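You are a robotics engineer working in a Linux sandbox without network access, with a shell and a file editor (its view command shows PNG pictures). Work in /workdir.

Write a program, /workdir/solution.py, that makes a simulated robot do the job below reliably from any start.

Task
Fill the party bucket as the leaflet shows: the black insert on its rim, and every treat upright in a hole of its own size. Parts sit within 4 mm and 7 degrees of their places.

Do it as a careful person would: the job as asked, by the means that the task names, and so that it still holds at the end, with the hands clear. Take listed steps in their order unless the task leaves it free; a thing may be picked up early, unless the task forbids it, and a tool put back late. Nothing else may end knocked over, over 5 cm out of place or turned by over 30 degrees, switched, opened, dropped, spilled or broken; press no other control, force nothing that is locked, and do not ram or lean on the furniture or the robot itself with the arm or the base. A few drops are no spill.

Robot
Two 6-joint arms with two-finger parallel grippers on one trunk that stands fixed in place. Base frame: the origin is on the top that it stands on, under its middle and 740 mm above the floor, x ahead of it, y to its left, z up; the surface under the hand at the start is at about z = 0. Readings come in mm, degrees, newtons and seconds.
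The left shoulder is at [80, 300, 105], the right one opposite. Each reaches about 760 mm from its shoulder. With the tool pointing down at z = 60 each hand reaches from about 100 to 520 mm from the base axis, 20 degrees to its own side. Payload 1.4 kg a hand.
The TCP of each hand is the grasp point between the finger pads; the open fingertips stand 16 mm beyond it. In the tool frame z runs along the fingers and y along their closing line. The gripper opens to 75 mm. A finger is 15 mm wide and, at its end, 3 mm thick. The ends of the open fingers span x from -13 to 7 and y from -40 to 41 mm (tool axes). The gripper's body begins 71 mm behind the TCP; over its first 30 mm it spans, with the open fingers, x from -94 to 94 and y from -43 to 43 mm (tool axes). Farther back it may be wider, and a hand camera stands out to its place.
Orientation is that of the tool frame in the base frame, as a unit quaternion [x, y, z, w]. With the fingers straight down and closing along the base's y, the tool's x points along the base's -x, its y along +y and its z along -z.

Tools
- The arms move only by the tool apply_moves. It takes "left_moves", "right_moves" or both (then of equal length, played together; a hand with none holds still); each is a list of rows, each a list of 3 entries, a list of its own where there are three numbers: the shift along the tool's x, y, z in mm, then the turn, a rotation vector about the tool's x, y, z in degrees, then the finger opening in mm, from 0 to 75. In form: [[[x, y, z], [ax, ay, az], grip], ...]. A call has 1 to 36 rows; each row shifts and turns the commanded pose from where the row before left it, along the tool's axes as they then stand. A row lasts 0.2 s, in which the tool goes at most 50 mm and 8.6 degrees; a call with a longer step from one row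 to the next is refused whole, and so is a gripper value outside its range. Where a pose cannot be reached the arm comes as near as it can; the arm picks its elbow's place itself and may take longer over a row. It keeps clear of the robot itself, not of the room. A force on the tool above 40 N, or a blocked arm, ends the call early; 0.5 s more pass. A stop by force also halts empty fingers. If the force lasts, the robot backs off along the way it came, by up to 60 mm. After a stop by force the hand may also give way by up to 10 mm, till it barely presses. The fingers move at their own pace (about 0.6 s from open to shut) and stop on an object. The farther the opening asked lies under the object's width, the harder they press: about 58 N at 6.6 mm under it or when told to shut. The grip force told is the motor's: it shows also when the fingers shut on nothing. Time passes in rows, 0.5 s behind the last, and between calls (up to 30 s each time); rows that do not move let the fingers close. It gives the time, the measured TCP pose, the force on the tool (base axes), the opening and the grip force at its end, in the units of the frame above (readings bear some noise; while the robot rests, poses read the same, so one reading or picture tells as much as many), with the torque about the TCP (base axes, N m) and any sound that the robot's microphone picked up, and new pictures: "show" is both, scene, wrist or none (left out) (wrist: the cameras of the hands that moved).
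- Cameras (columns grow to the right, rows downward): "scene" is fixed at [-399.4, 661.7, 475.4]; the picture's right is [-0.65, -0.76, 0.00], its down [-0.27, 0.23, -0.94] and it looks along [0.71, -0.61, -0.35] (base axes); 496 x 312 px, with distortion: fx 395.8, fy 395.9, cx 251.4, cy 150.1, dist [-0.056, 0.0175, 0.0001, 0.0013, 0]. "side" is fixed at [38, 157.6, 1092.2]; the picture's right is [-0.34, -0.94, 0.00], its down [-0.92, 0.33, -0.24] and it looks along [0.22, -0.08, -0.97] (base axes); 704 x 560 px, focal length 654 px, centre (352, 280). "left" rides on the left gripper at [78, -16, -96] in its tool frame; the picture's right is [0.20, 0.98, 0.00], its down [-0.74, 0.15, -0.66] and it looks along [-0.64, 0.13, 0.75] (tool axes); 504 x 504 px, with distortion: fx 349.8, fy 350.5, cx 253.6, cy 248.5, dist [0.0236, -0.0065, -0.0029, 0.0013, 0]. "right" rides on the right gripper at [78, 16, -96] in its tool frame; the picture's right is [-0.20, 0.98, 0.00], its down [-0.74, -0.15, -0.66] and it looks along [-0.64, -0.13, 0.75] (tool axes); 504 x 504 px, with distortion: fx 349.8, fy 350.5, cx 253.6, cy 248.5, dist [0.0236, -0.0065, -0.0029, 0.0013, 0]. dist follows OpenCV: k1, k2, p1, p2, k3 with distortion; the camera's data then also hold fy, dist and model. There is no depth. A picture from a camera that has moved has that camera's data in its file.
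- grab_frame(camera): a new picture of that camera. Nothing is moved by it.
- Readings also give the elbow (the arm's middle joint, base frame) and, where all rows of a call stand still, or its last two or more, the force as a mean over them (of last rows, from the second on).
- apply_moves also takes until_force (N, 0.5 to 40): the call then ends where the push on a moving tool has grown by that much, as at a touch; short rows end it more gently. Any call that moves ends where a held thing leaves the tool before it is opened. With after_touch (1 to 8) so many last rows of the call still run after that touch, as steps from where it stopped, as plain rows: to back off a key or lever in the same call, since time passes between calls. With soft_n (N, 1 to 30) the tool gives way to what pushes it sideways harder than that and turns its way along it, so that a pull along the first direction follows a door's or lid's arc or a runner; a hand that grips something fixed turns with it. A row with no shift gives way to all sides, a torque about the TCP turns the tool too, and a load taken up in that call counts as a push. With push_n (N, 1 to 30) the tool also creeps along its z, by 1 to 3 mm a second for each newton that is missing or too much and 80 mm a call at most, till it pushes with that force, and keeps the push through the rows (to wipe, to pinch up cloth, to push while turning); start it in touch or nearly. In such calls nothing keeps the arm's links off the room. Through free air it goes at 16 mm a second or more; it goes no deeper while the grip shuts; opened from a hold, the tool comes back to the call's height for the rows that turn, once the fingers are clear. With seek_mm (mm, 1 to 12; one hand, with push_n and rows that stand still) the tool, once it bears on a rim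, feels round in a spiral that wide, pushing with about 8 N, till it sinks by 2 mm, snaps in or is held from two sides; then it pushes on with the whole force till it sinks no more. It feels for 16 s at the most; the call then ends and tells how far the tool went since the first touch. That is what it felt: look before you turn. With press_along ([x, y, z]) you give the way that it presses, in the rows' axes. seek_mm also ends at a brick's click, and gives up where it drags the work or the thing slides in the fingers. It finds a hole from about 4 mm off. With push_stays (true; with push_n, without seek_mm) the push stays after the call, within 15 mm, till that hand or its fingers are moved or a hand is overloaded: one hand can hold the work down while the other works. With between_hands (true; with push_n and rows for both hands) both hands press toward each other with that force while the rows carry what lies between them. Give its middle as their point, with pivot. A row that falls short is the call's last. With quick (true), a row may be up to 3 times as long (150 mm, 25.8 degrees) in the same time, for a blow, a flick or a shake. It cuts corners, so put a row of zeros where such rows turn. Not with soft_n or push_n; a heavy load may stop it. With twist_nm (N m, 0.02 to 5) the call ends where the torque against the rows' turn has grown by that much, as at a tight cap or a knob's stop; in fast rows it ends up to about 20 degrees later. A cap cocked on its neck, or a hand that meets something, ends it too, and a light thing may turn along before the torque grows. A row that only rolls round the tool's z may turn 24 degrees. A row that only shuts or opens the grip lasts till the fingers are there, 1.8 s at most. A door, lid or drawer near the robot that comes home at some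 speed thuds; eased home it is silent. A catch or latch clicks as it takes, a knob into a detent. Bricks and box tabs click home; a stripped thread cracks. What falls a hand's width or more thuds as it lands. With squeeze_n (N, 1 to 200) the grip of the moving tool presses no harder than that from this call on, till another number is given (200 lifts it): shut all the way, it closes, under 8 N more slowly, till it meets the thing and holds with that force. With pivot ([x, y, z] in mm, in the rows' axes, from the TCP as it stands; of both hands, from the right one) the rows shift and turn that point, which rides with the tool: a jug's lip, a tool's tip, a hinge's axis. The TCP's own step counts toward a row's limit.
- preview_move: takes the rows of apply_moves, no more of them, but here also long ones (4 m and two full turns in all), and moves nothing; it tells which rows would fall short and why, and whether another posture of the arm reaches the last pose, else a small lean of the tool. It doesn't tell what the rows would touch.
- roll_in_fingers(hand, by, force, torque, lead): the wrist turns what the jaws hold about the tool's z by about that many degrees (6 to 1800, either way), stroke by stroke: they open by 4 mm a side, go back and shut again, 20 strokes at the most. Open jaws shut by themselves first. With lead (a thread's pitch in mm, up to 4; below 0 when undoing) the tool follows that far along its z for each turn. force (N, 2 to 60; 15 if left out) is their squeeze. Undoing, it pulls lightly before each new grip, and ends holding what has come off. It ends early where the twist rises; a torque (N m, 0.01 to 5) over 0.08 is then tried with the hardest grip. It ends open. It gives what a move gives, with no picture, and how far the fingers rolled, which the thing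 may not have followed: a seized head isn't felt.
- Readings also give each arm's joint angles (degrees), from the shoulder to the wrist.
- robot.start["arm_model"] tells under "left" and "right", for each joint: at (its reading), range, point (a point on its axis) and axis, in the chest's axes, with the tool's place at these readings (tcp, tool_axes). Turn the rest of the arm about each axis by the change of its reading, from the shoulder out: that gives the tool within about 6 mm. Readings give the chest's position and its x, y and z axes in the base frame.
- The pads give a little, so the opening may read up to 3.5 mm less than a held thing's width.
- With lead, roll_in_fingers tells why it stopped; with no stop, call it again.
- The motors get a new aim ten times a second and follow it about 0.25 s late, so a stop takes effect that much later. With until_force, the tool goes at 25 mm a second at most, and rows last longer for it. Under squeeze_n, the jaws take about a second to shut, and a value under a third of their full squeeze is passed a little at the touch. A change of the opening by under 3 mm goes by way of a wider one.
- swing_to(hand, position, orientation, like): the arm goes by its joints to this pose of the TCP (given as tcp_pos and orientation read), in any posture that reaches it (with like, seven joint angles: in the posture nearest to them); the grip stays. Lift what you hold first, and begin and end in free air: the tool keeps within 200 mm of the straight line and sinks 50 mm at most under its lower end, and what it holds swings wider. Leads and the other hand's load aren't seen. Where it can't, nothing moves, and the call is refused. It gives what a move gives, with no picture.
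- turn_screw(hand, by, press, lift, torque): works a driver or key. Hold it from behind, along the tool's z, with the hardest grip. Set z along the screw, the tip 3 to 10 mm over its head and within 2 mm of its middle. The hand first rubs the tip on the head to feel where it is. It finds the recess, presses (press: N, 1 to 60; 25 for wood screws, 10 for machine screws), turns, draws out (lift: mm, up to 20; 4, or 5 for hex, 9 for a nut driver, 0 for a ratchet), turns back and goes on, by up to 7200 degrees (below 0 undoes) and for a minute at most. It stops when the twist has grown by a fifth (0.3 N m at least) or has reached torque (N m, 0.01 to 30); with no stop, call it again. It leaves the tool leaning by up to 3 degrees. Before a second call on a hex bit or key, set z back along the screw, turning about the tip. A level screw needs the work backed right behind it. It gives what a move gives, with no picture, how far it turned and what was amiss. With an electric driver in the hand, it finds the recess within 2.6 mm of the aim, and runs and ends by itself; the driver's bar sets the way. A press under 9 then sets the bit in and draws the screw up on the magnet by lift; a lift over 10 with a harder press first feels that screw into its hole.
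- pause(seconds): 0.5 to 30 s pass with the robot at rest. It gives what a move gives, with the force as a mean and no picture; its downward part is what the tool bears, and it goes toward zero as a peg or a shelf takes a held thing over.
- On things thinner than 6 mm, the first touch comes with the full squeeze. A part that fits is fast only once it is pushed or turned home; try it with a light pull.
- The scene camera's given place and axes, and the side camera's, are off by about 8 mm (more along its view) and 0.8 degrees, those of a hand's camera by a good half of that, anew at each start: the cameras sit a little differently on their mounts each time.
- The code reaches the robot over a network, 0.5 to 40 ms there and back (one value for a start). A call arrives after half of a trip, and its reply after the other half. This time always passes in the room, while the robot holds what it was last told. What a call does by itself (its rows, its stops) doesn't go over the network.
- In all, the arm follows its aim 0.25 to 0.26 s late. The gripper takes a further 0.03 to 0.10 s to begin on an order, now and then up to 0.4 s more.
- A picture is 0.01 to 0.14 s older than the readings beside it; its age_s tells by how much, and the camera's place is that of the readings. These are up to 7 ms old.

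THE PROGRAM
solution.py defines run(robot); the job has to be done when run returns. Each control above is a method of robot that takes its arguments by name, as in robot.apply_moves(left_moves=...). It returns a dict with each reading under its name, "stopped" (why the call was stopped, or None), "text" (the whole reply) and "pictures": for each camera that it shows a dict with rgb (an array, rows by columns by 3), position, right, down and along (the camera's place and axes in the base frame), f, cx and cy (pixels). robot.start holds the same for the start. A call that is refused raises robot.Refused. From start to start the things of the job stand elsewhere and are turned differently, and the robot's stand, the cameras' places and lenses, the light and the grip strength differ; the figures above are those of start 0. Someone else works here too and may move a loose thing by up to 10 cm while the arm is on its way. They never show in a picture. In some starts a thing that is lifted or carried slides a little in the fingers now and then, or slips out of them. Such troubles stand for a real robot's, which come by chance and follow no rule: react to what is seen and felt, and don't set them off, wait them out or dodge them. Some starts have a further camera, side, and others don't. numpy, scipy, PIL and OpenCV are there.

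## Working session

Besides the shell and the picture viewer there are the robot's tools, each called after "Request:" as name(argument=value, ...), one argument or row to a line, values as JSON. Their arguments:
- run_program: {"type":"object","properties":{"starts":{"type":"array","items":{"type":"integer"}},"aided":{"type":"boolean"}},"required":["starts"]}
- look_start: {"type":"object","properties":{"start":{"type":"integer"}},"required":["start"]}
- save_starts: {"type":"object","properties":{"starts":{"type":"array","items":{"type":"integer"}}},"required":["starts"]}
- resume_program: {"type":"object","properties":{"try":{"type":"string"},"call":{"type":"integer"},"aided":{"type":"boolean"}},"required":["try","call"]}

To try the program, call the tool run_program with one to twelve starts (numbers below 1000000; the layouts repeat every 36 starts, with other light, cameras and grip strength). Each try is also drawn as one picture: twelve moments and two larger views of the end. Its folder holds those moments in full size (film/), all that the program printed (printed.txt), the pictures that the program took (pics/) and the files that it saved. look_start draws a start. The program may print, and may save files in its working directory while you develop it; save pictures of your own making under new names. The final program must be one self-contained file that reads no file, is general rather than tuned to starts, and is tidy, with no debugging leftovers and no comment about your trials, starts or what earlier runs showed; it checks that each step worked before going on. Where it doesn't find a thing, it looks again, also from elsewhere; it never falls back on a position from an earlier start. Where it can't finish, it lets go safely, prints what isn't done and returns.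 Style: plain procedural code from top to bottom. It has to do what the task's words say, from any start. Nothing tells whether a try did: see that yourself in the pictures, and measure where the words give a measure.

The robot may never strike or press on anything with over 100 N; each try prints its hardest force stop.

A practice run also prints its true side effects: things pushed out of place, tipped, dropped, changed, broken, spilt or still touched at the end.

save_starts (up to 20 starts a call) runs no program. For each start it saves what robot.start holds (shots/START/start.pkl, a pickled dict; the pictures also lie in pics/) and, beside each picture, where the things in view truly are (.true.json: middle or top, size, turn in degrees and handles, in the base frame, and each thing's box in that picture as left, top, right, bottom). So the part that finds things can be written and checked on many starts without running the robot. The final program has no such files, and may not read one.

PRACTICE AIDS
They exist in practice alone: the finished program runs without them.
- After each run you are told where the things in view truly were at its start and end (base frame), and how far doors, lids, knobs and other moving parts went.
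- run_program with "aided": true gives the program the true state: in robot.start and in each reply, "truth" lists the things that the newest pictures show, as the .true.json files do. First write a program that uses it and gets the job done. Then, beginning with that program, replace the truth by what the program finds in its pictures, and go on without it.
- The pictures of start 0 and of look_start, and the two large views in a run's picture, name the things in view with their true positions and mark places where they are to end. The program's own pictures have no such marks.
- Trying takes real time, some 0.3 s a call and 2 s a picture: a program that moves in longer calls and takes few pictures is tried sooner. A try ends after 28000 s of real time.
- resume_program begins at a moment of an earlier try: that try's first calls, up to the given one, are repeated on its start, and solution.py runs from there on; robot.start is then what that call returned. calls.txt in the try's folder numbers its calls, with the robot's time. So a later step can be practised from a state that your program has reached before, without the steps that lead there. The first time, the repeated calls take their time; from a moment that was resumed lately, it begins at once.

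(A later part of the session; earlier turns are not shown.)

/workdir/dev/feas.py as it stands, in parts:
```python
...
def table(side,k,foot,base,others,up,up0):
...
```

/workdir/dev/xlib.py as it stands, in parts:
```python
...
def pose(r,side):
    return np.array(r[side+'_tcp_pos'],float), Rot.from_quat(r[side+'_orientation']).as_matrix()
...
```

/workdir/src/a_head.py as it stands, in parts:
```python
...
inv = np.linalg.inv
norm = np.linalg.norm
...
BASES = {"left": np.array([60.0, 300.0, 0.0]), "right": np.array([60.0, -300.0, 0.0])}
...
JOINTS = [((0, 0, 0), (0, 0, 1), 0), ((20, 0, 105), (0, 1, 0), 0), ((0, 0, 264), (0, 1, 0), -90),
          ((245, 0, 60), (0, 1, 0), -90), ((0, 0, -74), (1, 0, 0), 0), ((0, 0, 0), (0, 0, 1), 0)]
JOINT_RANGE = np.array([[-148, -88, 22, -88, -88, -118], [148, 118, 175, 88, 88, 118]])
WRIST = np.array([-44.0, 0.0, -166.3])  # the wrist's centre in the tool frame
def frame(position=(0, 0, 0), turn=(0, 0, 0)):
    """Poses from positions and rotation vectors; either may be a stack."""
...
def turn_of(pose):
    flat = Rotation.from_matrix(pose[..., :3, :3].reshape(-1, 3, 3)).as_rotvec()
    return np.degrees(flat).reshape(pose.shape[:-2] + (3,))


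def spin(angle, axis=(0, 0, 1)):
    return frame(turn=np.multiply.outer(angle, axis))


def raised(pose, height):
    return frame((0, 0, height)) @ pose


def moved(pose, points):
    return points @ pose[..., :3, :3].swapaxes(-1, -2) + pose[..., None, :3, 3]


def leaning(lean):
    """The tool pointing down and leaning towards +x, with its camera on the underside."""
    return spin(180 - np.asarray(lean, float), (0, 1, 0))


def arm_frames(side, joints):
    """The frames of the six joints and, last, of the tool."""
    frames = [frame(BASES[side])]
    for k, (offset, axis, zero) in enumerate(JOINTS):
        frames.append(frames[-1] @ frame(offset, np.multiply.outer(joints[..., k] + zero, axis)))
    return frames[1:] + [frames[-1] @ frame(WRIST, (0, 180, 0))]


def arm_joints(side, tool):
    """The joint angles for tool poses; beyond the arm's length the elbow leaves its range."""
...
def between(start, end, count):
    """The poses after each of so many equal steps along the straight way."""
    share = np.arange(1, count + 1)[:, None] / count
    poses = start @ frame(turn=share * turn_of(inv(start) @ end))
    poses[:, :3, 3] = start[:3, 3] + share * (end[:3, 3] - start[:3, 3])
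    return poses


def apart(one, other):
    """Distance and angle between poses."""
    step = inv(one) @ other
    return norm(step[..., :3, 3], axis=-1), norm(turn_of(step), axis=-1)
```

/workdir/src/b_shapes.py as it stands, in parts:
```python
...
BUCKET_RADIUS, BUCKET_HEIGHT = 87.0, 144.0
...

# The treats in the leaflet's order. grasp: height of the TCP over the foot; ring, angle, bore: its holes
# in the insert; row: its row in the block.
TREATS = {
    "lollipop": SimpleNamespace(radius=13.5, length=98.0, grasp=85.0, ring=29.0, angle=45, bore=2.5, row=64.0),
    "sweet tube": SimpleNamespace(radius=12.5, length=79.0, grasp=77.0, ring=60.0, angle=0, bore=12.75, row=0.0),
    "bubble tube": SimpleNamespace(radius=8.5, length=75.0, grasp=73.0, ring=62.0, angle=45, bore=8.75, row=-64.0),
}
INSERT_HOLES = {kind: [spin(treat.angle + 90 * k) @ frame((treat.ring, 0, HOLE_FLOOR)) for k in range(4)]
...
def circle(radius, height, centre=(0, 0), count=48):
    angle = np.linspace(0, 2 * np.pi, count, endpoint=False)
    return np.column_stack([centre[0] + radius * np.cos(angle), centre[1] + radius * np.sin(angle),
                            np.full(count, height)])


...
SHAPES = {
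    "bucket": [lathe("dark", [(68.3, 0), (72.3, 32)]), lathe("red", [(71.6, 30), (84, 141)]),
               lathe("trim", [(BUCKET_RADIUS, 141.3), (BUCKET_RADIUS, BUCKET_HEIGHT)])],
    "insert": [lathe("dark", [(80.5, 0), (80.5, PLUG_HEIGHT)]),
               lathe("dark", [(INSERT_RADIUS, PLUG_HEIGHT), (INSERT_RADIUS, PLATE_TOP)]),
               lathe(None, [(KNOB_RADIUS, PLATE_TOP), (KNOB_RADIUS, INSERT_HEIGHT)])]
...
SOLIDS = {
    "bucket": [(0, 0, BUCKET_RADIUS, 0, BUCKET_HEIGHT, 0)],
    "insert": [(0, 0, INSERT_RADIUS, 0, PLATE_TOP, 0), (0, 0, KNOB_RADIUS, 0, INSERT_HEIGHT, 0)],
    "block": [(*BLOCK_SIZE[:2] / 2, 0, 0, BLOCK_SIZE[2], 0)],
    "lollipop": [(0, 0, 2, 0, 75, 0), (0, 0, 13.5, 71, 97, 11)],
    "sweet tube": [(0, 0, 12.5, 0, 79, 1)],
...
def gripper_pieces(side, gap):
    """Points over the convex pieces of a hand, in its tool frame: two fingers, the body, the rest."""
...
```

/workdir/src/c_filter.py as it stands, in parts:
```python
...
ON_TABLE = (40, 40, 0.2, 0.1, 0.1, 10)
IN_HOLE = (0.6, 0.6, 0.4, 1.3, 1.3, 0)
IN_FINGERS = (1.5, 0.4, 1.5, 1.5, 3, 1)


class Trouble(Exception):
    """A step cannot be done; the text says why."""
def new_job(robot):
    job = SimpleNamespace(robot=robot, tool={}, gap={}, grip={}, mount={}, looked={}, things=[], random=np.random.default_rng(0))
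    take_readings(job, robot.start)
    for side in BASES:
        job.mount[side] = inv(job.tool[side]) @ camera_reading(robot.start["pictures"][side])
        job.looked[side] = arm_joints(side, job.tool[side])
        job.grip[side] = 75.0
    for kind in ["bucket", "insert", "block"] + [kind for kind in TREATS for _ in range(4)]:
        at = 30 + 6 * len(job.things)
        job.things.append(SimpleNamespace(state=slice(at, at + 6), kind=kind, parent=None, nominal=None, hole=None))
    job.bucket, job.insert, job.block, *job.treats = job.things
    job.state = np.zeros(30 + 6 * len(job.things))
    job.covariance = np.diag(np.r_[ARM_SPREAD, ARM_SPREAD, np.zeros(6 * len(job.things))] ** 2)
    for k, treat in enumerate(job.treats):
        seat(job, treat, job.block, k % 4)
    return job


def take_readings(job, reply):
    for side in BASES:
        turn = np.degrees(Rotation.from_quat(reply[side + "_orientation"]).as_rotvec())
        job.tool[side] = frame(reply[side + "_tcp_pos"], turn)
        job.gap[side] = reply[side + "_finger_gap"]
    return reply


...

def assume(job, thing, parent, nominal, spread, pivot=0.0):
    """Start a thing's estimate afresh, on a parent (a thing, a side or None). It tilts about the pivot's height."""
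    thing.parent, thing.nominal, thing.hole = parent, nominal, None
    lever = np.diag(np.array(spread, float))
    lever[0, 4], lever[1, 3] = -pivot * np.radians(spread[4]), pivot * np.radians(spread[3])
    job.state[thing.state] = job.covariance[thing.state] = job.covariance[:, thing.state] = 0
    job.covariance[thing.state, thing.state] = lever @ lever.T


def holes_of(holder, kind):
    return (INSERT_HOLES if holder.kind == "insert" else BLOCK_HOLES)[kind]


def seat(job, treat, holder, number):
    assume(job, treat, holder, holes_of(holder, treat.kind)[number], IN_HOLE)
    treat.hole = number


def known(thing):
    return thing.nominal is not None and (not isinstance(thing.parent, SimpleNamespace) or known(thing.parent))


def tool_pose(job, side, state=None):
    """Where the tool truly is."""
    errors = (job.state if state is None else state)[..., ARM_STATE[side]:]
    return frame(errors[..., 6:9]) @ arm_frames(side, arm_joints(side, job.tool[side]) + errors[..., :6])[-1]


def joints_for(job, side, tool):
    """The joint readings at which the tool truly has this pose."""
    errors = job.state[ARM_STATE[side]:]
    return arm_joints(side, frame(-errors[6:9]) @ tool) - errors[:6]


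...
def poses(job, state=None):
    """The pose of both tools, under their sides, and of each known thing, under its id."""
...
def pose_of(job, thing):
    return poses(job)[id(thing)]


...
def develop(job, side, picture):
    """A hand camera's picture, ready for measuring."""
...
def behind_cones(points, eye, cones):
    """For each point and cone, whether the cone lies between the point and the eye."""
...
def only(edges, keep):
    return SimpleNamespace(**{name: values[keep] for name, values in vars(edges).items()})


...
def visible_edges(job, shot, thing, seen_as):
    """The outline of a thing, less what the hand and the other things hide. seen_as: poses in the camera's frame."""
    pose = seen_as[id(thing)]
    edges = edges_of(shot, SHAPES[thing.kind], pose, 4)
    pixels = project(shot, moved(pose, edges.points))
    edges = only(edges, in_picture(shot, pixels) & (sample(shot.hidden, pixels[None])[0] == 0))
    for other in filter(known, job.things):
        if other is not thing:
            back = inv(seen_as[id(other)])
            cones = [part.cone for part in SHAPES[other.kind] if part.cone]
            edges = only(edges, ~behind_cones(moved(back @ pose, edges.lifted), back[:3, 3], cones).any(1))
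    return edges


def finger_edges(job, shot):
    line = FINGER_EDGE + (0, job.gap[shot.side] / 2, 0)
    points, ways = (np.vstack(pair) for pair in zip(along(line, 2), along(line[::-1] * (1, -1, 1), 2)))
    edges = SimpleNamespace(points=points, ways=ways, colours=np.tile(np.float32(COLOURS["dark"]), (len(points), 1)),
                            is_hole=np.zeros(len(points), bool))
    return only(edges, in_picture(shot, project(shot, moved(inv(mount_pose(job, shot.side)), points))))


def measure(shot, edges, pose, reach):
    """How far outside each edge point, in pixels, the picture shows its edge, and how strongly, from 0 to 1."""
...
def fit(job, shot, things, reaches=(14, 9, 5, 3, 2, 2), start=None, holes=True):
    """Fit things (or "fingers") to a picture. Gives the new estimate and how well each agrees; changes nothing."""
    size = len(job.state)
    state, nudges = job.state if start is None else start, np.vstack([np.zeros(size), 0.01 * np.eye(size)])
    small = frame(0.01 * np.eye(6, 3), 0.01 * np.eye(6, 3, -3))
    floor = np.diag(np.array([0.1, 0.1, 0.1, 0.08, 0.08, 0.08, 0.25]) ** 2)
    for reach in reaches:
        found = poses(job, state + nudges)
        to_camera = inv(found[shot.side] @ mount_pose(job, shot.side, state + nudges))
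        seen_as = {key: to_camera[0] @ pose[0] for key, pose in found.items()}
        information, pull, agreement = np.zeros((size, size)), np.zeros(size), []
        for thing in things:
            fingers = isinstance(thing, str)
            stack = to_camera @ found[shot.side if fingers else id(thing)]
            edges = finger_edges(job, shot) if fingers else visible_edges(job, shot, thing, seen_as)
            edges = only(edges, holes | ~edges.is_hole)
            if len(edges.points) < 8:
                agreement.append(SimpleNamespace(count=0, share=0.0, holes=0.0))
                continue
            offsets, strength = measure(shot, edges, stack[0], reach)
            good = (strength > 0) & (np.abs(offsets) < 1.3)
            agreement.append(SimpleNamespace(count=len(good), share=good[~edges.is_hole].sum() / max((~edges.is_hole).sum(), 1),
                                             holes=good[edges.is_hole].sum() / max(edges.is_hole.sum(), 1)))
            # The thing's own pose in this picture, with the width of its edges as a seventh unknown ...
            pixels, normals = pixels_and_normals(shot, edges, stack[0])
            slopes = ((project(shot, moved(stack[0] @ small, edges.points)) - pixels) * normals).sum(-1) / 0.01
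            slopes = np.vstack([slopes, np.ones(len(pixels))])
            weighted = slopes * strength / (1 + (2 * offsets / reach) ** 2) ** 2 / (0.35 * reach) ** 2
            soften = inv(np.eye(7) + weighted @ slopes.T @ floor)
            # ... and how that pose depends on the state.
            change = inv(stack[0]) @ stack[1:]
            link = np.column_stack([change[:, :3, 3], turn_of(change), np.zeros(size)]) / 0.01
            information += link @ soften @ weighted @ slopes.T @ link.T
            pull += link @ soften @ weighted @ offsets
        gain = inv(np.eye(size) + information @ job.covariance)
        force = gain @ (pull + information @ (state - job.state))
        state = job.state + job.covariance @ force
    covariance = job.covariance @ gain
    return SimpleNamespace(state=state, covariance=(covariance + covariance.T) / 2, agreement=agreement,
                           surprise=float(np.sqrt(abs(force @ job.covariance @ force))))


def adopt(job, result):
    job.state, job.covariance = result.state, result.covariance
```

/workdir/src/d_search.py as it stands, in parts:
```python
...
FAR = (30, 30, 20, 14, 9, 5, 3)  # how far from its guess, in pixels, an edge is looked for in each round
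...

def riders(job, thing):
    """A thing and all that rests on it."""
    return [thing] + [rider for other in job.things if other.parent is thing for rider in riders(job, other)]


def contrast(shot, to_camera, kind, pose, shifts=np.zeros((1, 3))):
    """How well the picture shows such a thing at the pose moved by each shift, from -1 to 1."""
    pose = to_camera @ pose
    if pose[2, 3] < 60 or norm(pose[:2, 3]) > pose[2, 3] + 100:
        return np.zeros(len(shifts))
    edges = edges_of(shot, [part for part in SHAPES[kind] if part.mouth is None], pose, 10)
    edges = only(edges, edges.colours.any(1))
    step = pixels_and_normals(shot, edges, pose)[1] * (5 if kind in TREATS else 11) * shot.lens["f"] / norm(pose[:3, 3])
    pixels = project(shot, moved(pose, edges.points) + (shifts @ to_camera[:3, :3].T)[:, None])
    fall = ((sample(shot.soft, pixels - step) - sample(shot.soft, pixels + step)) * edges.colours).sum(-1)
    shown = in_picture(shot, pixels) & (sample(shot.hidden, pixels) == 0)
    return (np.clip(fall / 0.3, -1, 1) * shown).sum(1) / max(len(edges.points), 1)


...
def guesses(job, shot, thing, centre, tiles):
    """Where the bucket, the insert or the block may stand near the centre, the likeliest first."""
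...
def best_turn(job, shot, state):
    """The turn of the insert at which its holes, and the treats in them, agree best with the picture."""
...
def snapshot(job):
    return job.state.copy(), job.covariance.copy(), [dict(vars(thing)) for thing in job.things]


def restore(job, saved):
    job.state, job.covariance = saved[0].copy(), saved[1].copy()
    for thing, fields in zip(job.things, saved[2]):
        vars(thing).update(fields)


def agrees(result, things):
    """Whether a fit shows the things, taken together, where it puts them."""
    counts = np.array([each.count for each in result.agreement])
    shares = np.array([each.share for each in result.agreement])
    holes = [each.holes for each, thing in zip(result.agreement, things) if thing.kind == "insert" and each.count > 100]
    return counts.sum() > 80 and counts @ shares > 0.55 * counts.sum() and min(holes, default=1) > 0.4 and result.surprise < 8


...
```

View /tmp/v.png

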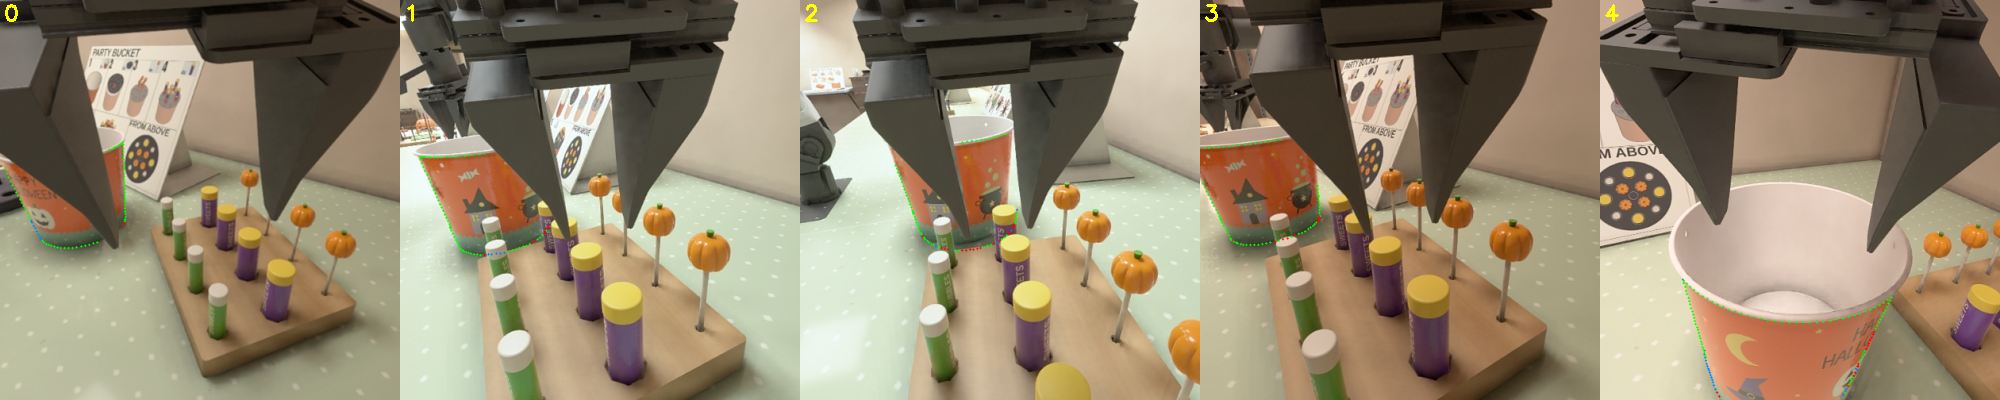

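```bash
cd /workdir; git init -q 2>/dev/null; printf 'runs\nshots\npics\nstart0\n__pycache__\n' > .gitignore; git add -A >/dev/null 2>&1; git commit -qm "library" 2>&1 | tail -1; python3 - <<'EOF'
import re
# ---- shapes
s=open('src/b_shapes.py').read()
s=s.replace('''# The treats in the leaflet's order. grasp: height of the TCP over the foot; ring, angle, bore: its holes
# in the insert; row: its row in the block.
TREATS = {
    "lollipop": SimpleNamespace(radius=13.5, length=98.0, grasp=85.0, ring=29.0, angle=45, bore=2.5, row=64.0),
    "sweet tube": SimpleNamespace(radius=12.5, length=79.0, grasp=77.0, ring=60.0, angle=0, bore=12.75, row=0.0),
    "bubble tube": SimpleNamespace(radius=8.5, length=75.0, grasp=73.0, ring=62.0, angle=45, bore=8.75, row=-64.0),
}''','''# The treats in the leaflet's order. ring, angle, bore: their holes in the insert; row: their row in the block.
TREATS = {
    "lollipop": SimpleNamespace(ring=29.0, angle=45, bore=2.5, row=64.0),
    "sweet tube": SimpleNamespace(ring=60.0, angle=0, bore=12.75, row=0.0),
    "bubble tube": SimpleNamespace(ring=62.0, angle=45, bore=8.75, row=-64.0),
}
# The height at which a thing is gripped, and its width there.
GRIP_HEIGHT = {"insert": 44.0, "lollipop": 83.5, "sweet tube": 73.0, "bubble tube": 69.0}
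GRIP_WIDTH = {"insert": 18.0, "lollipop": 26.5, "sweet tube": 25.0, "bubble tube": 17.0}
GRIP_POINT = np.array([-2.0, 0.0, 4.0])  # where that lies in the tool frame''')
s=s.replace('"lollipop": [(0, 0, 2, 0, 75, 0), (0, 0, 13.5, 71, 97, 11)],','"lollipop": [(0, 0, 13.5, 0, 97, 11)],')
open('src/b_shapes.py','w').write(s)
s=open('src/a_head.py').read()
s=s.replace('JOINT_RANGE = np.array([[-148, -88, 22,','JOINT_RANGE = np.array([[-148, -44, 22,')
open('src/a_head.py','w').write(s)
# ---- filter
s=open('src/c_filter.py').read()
s=s.replace('''mount={}, looked={}, things=[], random=np.random.default_rng(0))''','''mount={}, looked={}, width={}, things=[],
                          random=np.random.default_rng(0))''')
s=s.replace('''        job.grip[side] = 75.0
''','''        job.grip[side] = 75.0
        job.width[side] = max(400.0, abs(job.tool[side][1, 3]) + 70)
''')
s=s.replace('parent=None, nominal=None, hole=None))','parent=None, nominal=None, hole=None, seen=None))')
s=s.replace('''def holes_of(holder, kind):''','''def loosen(job, thing, spread, pivot=0.0):
    """Allow for a thing having moved by about the spread. It tilts about the pivot's height."""
    lever = np.diag(np.array(spread, float))
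    lever[0, 4], lever[1, 3] = -pivot * np.radians(spread[4]), pivot * np.radians(spread[3])
    job.covariance[thing.state, thing.state] += lever @ lever.T


def assume(job, thing, parent, nominal, spread, pivot=0.0):
    """Start a thing's estimate afresh, on a parent: a thing, a side, or None for the table."""
    thing.parent, thing.nominal, thing.hole = parent, nominal, None
    job.state[thing.state] = job.covariance[thing.state] = job.covariance[:, thing.state] = 0
    loosen(job, thing, spread, pivot)


def holes_of(holder, kind):''')
a=s.index('def assume(job'); b=s.index('def loosen(job'); s=s[:a]+s[b:]
s=s.replace('''def seat(job, treat, holder, number):
    assume(job, treat, holder, holes_of(holder, treat.kind)[number], IN_HOLE)''','''def seat(job, treat, holder, number, spread=IN_HOLE):
    assume(job, treat, holder, holes_of(holder, treat.kind)[number], spread)''')
s=s.replace('''def known(thing):
    return thing.nominal is not None and (not isinstance(thing.parent, SimpleNamespace) or known(thing.parent))
''','''def root_of(thing):
    """The thing on the table or in a hand that carries this one."""
    return root_of(thing.parent) if isinstance(thing.parent, SimpleNamespace) else thing


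def riders(job, thing):
    """A thing and all that rests on it."""
    return [thing] + [rider for other in job.things if other.parent is thing for rider in riders(job, other)]


def known(thing):
    return root_of(thing).nominal is not None
''')
s=s.replace('''    for reach in reaches:
        found''','''    outlines = {}
    for reach in reaches:
        found''')
s=s.replace('''            edges = finger_edges(job, shot) if fingers else visible_edges(job, shot, thing, seen_as)
            edges = only(edges, holes | ~edges.is_hole)
''','''            if reach > 5 or id(thing) not in outlines:
                outlines[id(thing)] = finger_edges(job, shot) if fingers else visible_edges(job, shot, thing, seen_as)
            edges = only(outlines[id(thing)], holes | ~outlines[id(thing)].is_hole)
''')
s=s.replace('''        if other is not thing:
            back''','''        if other is not thing and len(edges.points):
            back''')
open('src/c_filter.py','w').write(s)
s=open('src/d_search.py').read()
a=s.index('def riders(job'); b=s.index('def contrast(shot'); s=s[:a]+s[b:]
a=s.index('def agrees(result')
s=s[:a]+'''def agrees(things, least=80):
    """Whether the latest fit showed the things, taken together, where it put them."""
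    counts, shares = np.array([(thing.seen.count, thing.seen.share) for thing in things]).T
    holes = [thing.seen.holes for thing in things if thing.kind == "insert" and thing.seen.hole_count > 40]
    return counts.sum() > least and counts @ shares > 0.55 * counts.sum() and min(holes, default=1) > 0.4


def locate(job, shot, thing, centre, tiles):
    """Search a picture for the bucket, the insert or the block, and keep what is found."""
    saved, things = snapshot(job), riders(job, thing)
    for guess in guesses(job, shot, thing, centre, tiles):
        assume(job, thing, None, guess, ON_TABLE)
        rough = [each for each in things if each.kind not in TREATS or thing is job.block]
        start = fit(job, shot, rough, FAR, holes=False).state
        if job.insert in things:
            place = poses(job, start)[id(thing)]
            turn = turn_of(place) * (0, 0, 1) + (0, 0, best_turn(job, shot, start))
            assume(job, thing, None, frame(place[:3, 3] * (1, 1, 0), turn), ON_TABLE)
            start[thing.state] = 0
        result = fit(job, shot, things, start=start)
        if agrees(things) and result.surprise < 8:
            adopt(job, result)
            across = moved(pose_of(job, thing), SHAPES[thing.kind][0].points)[:, 1]
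            job.width = {"left": max(job.width["left"], across.max()), "right": max(job.width["right"], -across.min())}
            return True
        restore(job, saved)
    return False


def observe(job, shot):
    """Improve the estimate by a picture. Gives those things on the table or in a hand that it bears out."""
    roots = [thing for thing in filter(known, job.things) if thing is root_of(thing)]
    for root in roots:
        loosen(job, root, DRIFT)
    while roots:
        result = fit(job, shot, [rider for root in roots for rider in riders(job, root)])
        in_view = [root for root in roots if any(rider.seen.count for rider in riders(job, root))]
        roots = [root for root in in_view if agrees(riders(job, root), 20)]
        if roots == in_view:
            adopt(job, result)
            break
    return roots


'''
open('src/d_search.py','w').write(s)
s=open('src/c_filter.py').read()
s=s.replace('''    """Fit things (or "fingers") to a picture. Gives the new estimate and how well each agrees; changes nothing."""''','''    """Fit things to a picture and note with each how well it was seen. Gives the new estimate without adopting it."""''')
s=s.replace('information, pull, agreement = np.zeros((size, size)), np.zeros(size), []','information, pull = np.zeros((size, size)), np.zeros(size)')
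s=s.replace('''            fingers = isinstance(thing, str)
''','''            fingers = thing.kind == "fingers"
''')
a=s.index('            if len(edges.points) < 8:'); b=s.index("            # The thing's own pose")
s=s[:a]+'''            thing.seen = SimpleNamespace(count=0, share=0.0, hole_count=0, holes=0.0)
            if len(edges.points) < 8:
                continue
            offsets, strength = measure(shot, edges, stack[0], reach)
            good = (strength > 0) & (np.abs(offsets) < 1.3)
            rim, holes_seen = good[~edges.is_hole], good[edges.is_hole]
            thing.seen = SimpleNamespace(count=len(good), share=rim.sum() / max(len(rim), 1),
                                         hole_count=len(holes_seen), holes=holes_seen.sum() / max(len(holes_seen), 1))
'''+s[b:]
s=s.replace(''', agreement=agreement,
                           surprise''',''',
                           surprise''')
s=s.replace('''IN_FINGERS = (1.5, 0.4, 1.5, 1.5, 3, 1)
''','''IN_FINGERS = (1.5, 0.4, 1.5, 1.5, 3, 1)
DRIFT = (0.1, 0.1, 0.02, 0.02, 0.02, 0.05)
NUDGED = (1.5, 1.5, 0, 0, 0, 1)
''')
open('src/c_filter.py','w').write(s)
EOF
cat > src/e_motion.py <<'EOF'
# ---------------------------------------------------------------- keeping clear

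CLUTTER_HEIGHT = 78  # between its steps a hand keeps above this, and so above things that aren't part of the job
TRAVEL_MARGIN = 12
REST = {side: frame(base + (230, 0, 370)) @ leaning(60) for side, base in BASES.items()}


def other_side(side):
    return "right" if side == "left" else "left"


def held_by(job, side):
    return next((thing for thing in job.things if thing.parent == side), None)


def arm_solids(side, tool):
    joints = [pose[:3, 3] for pose in arm_frames(side, arm_joints(side, tool))[1:5]]
    middles = [np.linspace(start, end, 4) for start, end in zip(joints[:2], joints[1:3])]
    middles += [joints[3:], moved(tool, np.array([[-44, 0, -85], [-15, 0, -25], [60, 0, -100]]))]
    return [(frame(middle), (0, 0, 65, -65, 65, 65)) for middle in np.vstack(middles)]


def obstacles(job, side, without=(), other_tool=None):
    """(pose, solid) for all that a hand has to keep clear of: things, the robot, and walls where none are ruled out."""
    found, other = poses(job), other_side(side)
    things = [thing for thing in filter(known, job.things) if thing.parent != side and thing not in without]
    solids = [(found[id(thing)], solid) for thing in things for solid in SOLIDS[thing.kind]]
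    solids += [(np.eye(4), (0, 0, 55, 0, 1000, 0))] + [(frame(base), (0, 0, 60, 0, 170, 0)) for base in BASES.values()]
    solids += [(frame((0, y, 0)), (2000, 0, 200, -1000, 2000, 0)) for y in (job.width["left"] + 200, -job.width["right"] - 200)]
    return solids + arm_solids(other, found[other] if other_tool is None else other_tool)


def floor_at(height):
    return np.eye(4), (2000, 2000, 0, -1000, height, 0)


def clutter(job):
    tallest = BUCKET_HEIGHT + (80 if job.insert.parent is job.bucket else 5)
    return floor_at(CLUTTER_HEIGHT if known(job.bucket) else tallest)


def hand_points(job, side):
    """Points over a hand and what it holds, in the tool frame."""
    points, thing = gripper_pieces(side, job.gap[side]), held_by(job, side)
    if thing is not None:
        for _, _, radius, low, high, _ in SOLIDS[thing.kind]:
            rings = [circle(radius, z, count=6 + int(radius / 3)) for z in np.linspace(low, high, 2 + int((high - low) / 20))]
            points.append(moved(inv(hold_of(job, thing)), np.vstack(rings)))
    return np.vstack(points)


def hold_of(job, thing):
    """The pose of the tool in the frame of the thing that it holds."""
    found = poses(job)
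    return inv(found[id(thing)]) @ found[thing.parent]


def clearance(tools, points, obstacle):
    """For each tool pose, the least distance from its points to the obstacle."""
    pose, (half_x, half_y, radius, low, high, rounding) = obstacle
    local = moved((inv(pose) @ tools).astype(np.float32), points.astype(np.float32))
    x, y = np.maximum(np.abs(local[..., 0]) - float(half_x), 0), np.maximum(np.abs(local[..., 1]) - float(half_y), 0)
    out = np.sqrt(x * x + y * y) - float(radius - rounding)
    up = np.abs(local[..., 2] - float(low + high) / 2) - float((high - low) / 2 - rounding)
    outside = np.sqrt(np.maximum(out, 0) ** 2 + np.maximum(up, 0) ** 2)
    return (outside + np.minimum(np.maximum(out, up), 0)).min(-1, initial=1e3) - rounding


def least_clearance(tools, points, solids):
    return np.min([clearance(tools, points, solid) for solid in solids], axis=0)


def arm_room(job, side, tools):
    """How far the joints stay from their limits, the elbow from the walls and the forearm from the bucket."""
    joints = joints_for(job, side, tools)
    room = np.minimum(joints - JOINT_RANGE[0], JOINT_RANGE[1] - joints).min(-1)
    forearm = arm_frames(side, joints)[2]
    room = np.minimum(room, job.width[side] - 60 - forearm[..., 1, 3] * np.sign(BASES[side][1]))
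    if known(job.bucket):
        top = BUCKET_HEIGHT + (80 if job.insert.parent is job.bucket else 0)
        axis = np.linspace((60, 0, 60), JOINTS[3][0], 4)
        room = np.minimum(room, clearance(forearm, axis, (pose_of(job, job.bucket), (0, 0, 75, 0, top, 0))) - 40)
    return room


def plan_way(job, side, goal):
    """Poses that lead to the goal in straight, free lines: the shortest way through random stops."""
    ends = np.array([tool_pose(job, side), goal])
    points, solids = hand_points(job, side), obstacles(job, side) + [clutter(job)]
    at_ends = np.array([clearance(ends, points, solid) for solid in solids])
    least_room = min(3, arm_room(job, side, ends).min() - 1)

    def free(tools):
        fine = arm_room(job, side, tools) > least_room
        from_ends = norm(tools[:, None, :3, 3] - ends[:, :3, 3], axis=-1)
        for k in np.argsort(at_ends.min(1)):
            if fine.any():
                margin = np.minimum((at_ends[k] + 0.15 * from_ends[fine] - 1).min(1), TRAVEL_MARGIN)
                fine[fine] = clearance(tools[fine], points, solids[k]) > margin
        return fine

    def free_line(start, end):
        distance, angle = apart(start, end)
        return free(between(start, end, 1 + int((distance + 2 * angle) / 14))).all()

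    if free_line(*ends):
        return [goal]
    count, random = 600, job.random
    start_joints, goal_joints = arm_joints(side, ends)
    shares = np.clip(random.uniform(-0.15, 1.15, (count, 1)), 0, 1)
    stops = arm_frames(side, start_joints + shares * (goal_joints - start_joints))[-1]
    shifts = (random.normal(0, (60, 60, 45), (count, 3)) + (0, 0, 35)) * random.uniform(0.2, 1.3, (count, 1))
    stops = frame(shifts) @ stops @ spin(-np.abs(random.normal(0, 8, count)), (0, 1, 0))
    farthest = max(*ends[:, 0, 3], pose_of(job, job.bucket)[0, 3] + 115 if known(job.bucket) else 0)
    stops = stops[stops[:, 0, 3] < farthest]
    nodes = np.concatenate([ends, stops[free(stops)][:70]])
    distance, angle = apart(nodes[:, None], nodes[None])
    length = distance + 2 * angle
    queue, reached = [(0.0, 0.0, [0])], set()
    while queue:
        _, cost, way = heapq.heappop(queue)
        if way[-1] in reached or len(way) > 1 and not free_line(*nodes[way[-2:]]):
            continue
        if way[-1] == 1:
            return list(nodes[way[1:]])
        reached.add(way[-1])
        for k in set(range(len(nodes))) - reached:
            further = cost + length[way[-1], k] + 60
            heapq.heappush(queue, (further + 1.3 * length[k, 1] + 60 * (k != 1), further, way + [k]))
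    raise Trouble(f"no free way for the {side} hand")


# ---------------------------------------------------------------- moving

STILL = ((0, 0, 0), (0, 0, 0))


def play(job, side, rows, **options):
    """Play rows of a shift and a turn at the hand's present grip, in as many calls as they need."""
    rows = [[np.asarray(shift, float).tolist(), np.asarray(turn, float).tolist(), float(job.grip[side])] for shift, turn in rows]
    for first in range(0, len(rows), 36):
        reply = take_readings(job, job.robot.apply_moves(**{side + "_moves": rows[first:first + 36]}, **options))
        thing = held_by(job, side)
        if thing is not None and job.gap[side] < 2:
            forget(job, thing)
            raise Trouble(f"the {thing.kind} has left the fingers")
        if reply["stopped"]:
            raise Trouble(f"the {side} hand was stopped: {reply['stopped']}")
    return reply


def forget(job, thing):
    """Count a thing as lost, and note where it was last."""
    job.last_seen = pose_of(job, thing)[:3, 3]
    assume(job, thing, None, None, np.zeros(6))


def set_grip(job, side, opening, **options):
    if opening != job.grip[side]:
        job.grip[side] = opening
        play(job, side, [STILL] * 3, **options)


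def go(job, side, goal, step=30):
    """Move in a straight line. The step from the measured pose is commanded, so a steady sag does no harm."""
    start, end = job.tool[side], arm_frames(side, joints_for(job, side, goal))[-1]
    distance, angle = apart(start, end)
    way = np.concatenate([[start], between(start, end, 1 + int(max(distance / step, angle / 6)))])
    steps = inv(way[:-1]) @ way[1:]
    play(job, side, list(zip(steps[:, :3, 3], turn_of(steps))))
    if apart(tool_pose(job, side), goal)[0] > 25:
        raise Trouble(f"the {side} hand fell short of its goal")


def travel(job, side, goal):
    for stop in plan_way(job, side, goal):
        go(job, side, stop)


def rise(job, side, height, step=15):
    """Lift a hand straight up, as far as the arm allows."""
    tools = raised(tool_pose(job, side), np.linspace(0, height, 21))
    room = arm_room(job, side, tools)
    go(job, side, tools[max(np.cumprod(room > min(2, room[0] - 1)).sum() - 1, 0)], step)


def rest(job, side):
    if apart(tool_pose(job, side), REST[side])[0] > 40:
        travel(job, side, REST[side])


def take_shot(job, side):
    return develop(job, side, play(job, side, [STILL], show="wrist")["pictures"][side])


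def go_to_view(job, side, point, distance, variety=0.0):
    """Take a hand to where its camera sees the point from about this distance, past its own fingers."""
    count, random = 4000, job.random
    tools = spin(random.uniform(-180, 180, count)) @ leaning(random.uniform(-30, 40, count))
    sight = tools[:, :3, :3] @ np.array([-0.37, 0.1 if side == "left" else -0.1, 0.92])
    stretch = random.uniform(0.85, 1.5, count)
    eyes = point - distance * stretch[:, None] * sight
    tools[:, :3, 3] = eyes - tools[:, :3, :3] @ job.mount[side][:3, 3]
    joints = arm_joints(side, tools)
    cost = (np.abs(np.degrees(np.arccos(-sight[:, 2])) - 42) / 15 + 2 * np.abs(stretch - 1) + variety * random.uniform(0, 1, count)
            + norm(joints - arm_joints(side, job.tool[side]), axis=1) / 200 + np.abs(joints[:, 5]) / 150)
    tools = tools[np.argsort(cost)]
    tools = tools[(tools[:, 0, 3] > 120) & (tools[:, 0, 3] < 430) & (arm_room(job, side, tools) > 6)][:300]
    tools = tools[least_clearance(tools, hand_points(job, side), obstacles(job, side) + [clutter(job)]) > 20]
    for tool in tools:
        if known(job.bucket) and norm((point - pose_of(job, job.bucket)[:3, 3])[:2]) > BUCKET_RADIUS:
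            back = inv(pose_of(job, job.bucket))
            if behind_cones(moved(back, point[None]), (back @ tool @ job.mount[side])[:3, 3], [(0, 0, 110, 0, 110, 180)]).any():
                continue
        travel(job, side, tool)
        return True
    return False


EOF
python3 - <<'EOF'
s=open('/workdir/src/a_head.py').read()
s=s.replace('''    return frame((0, 0, height)) @ pose''','''    return frame(np.multiply.outer(height, (0, 0, 1))) @ pose''')
open('/workdir/src/a_head.py','w').write(s)
EOF
```

```text
bash: line 75: git: command not found
```

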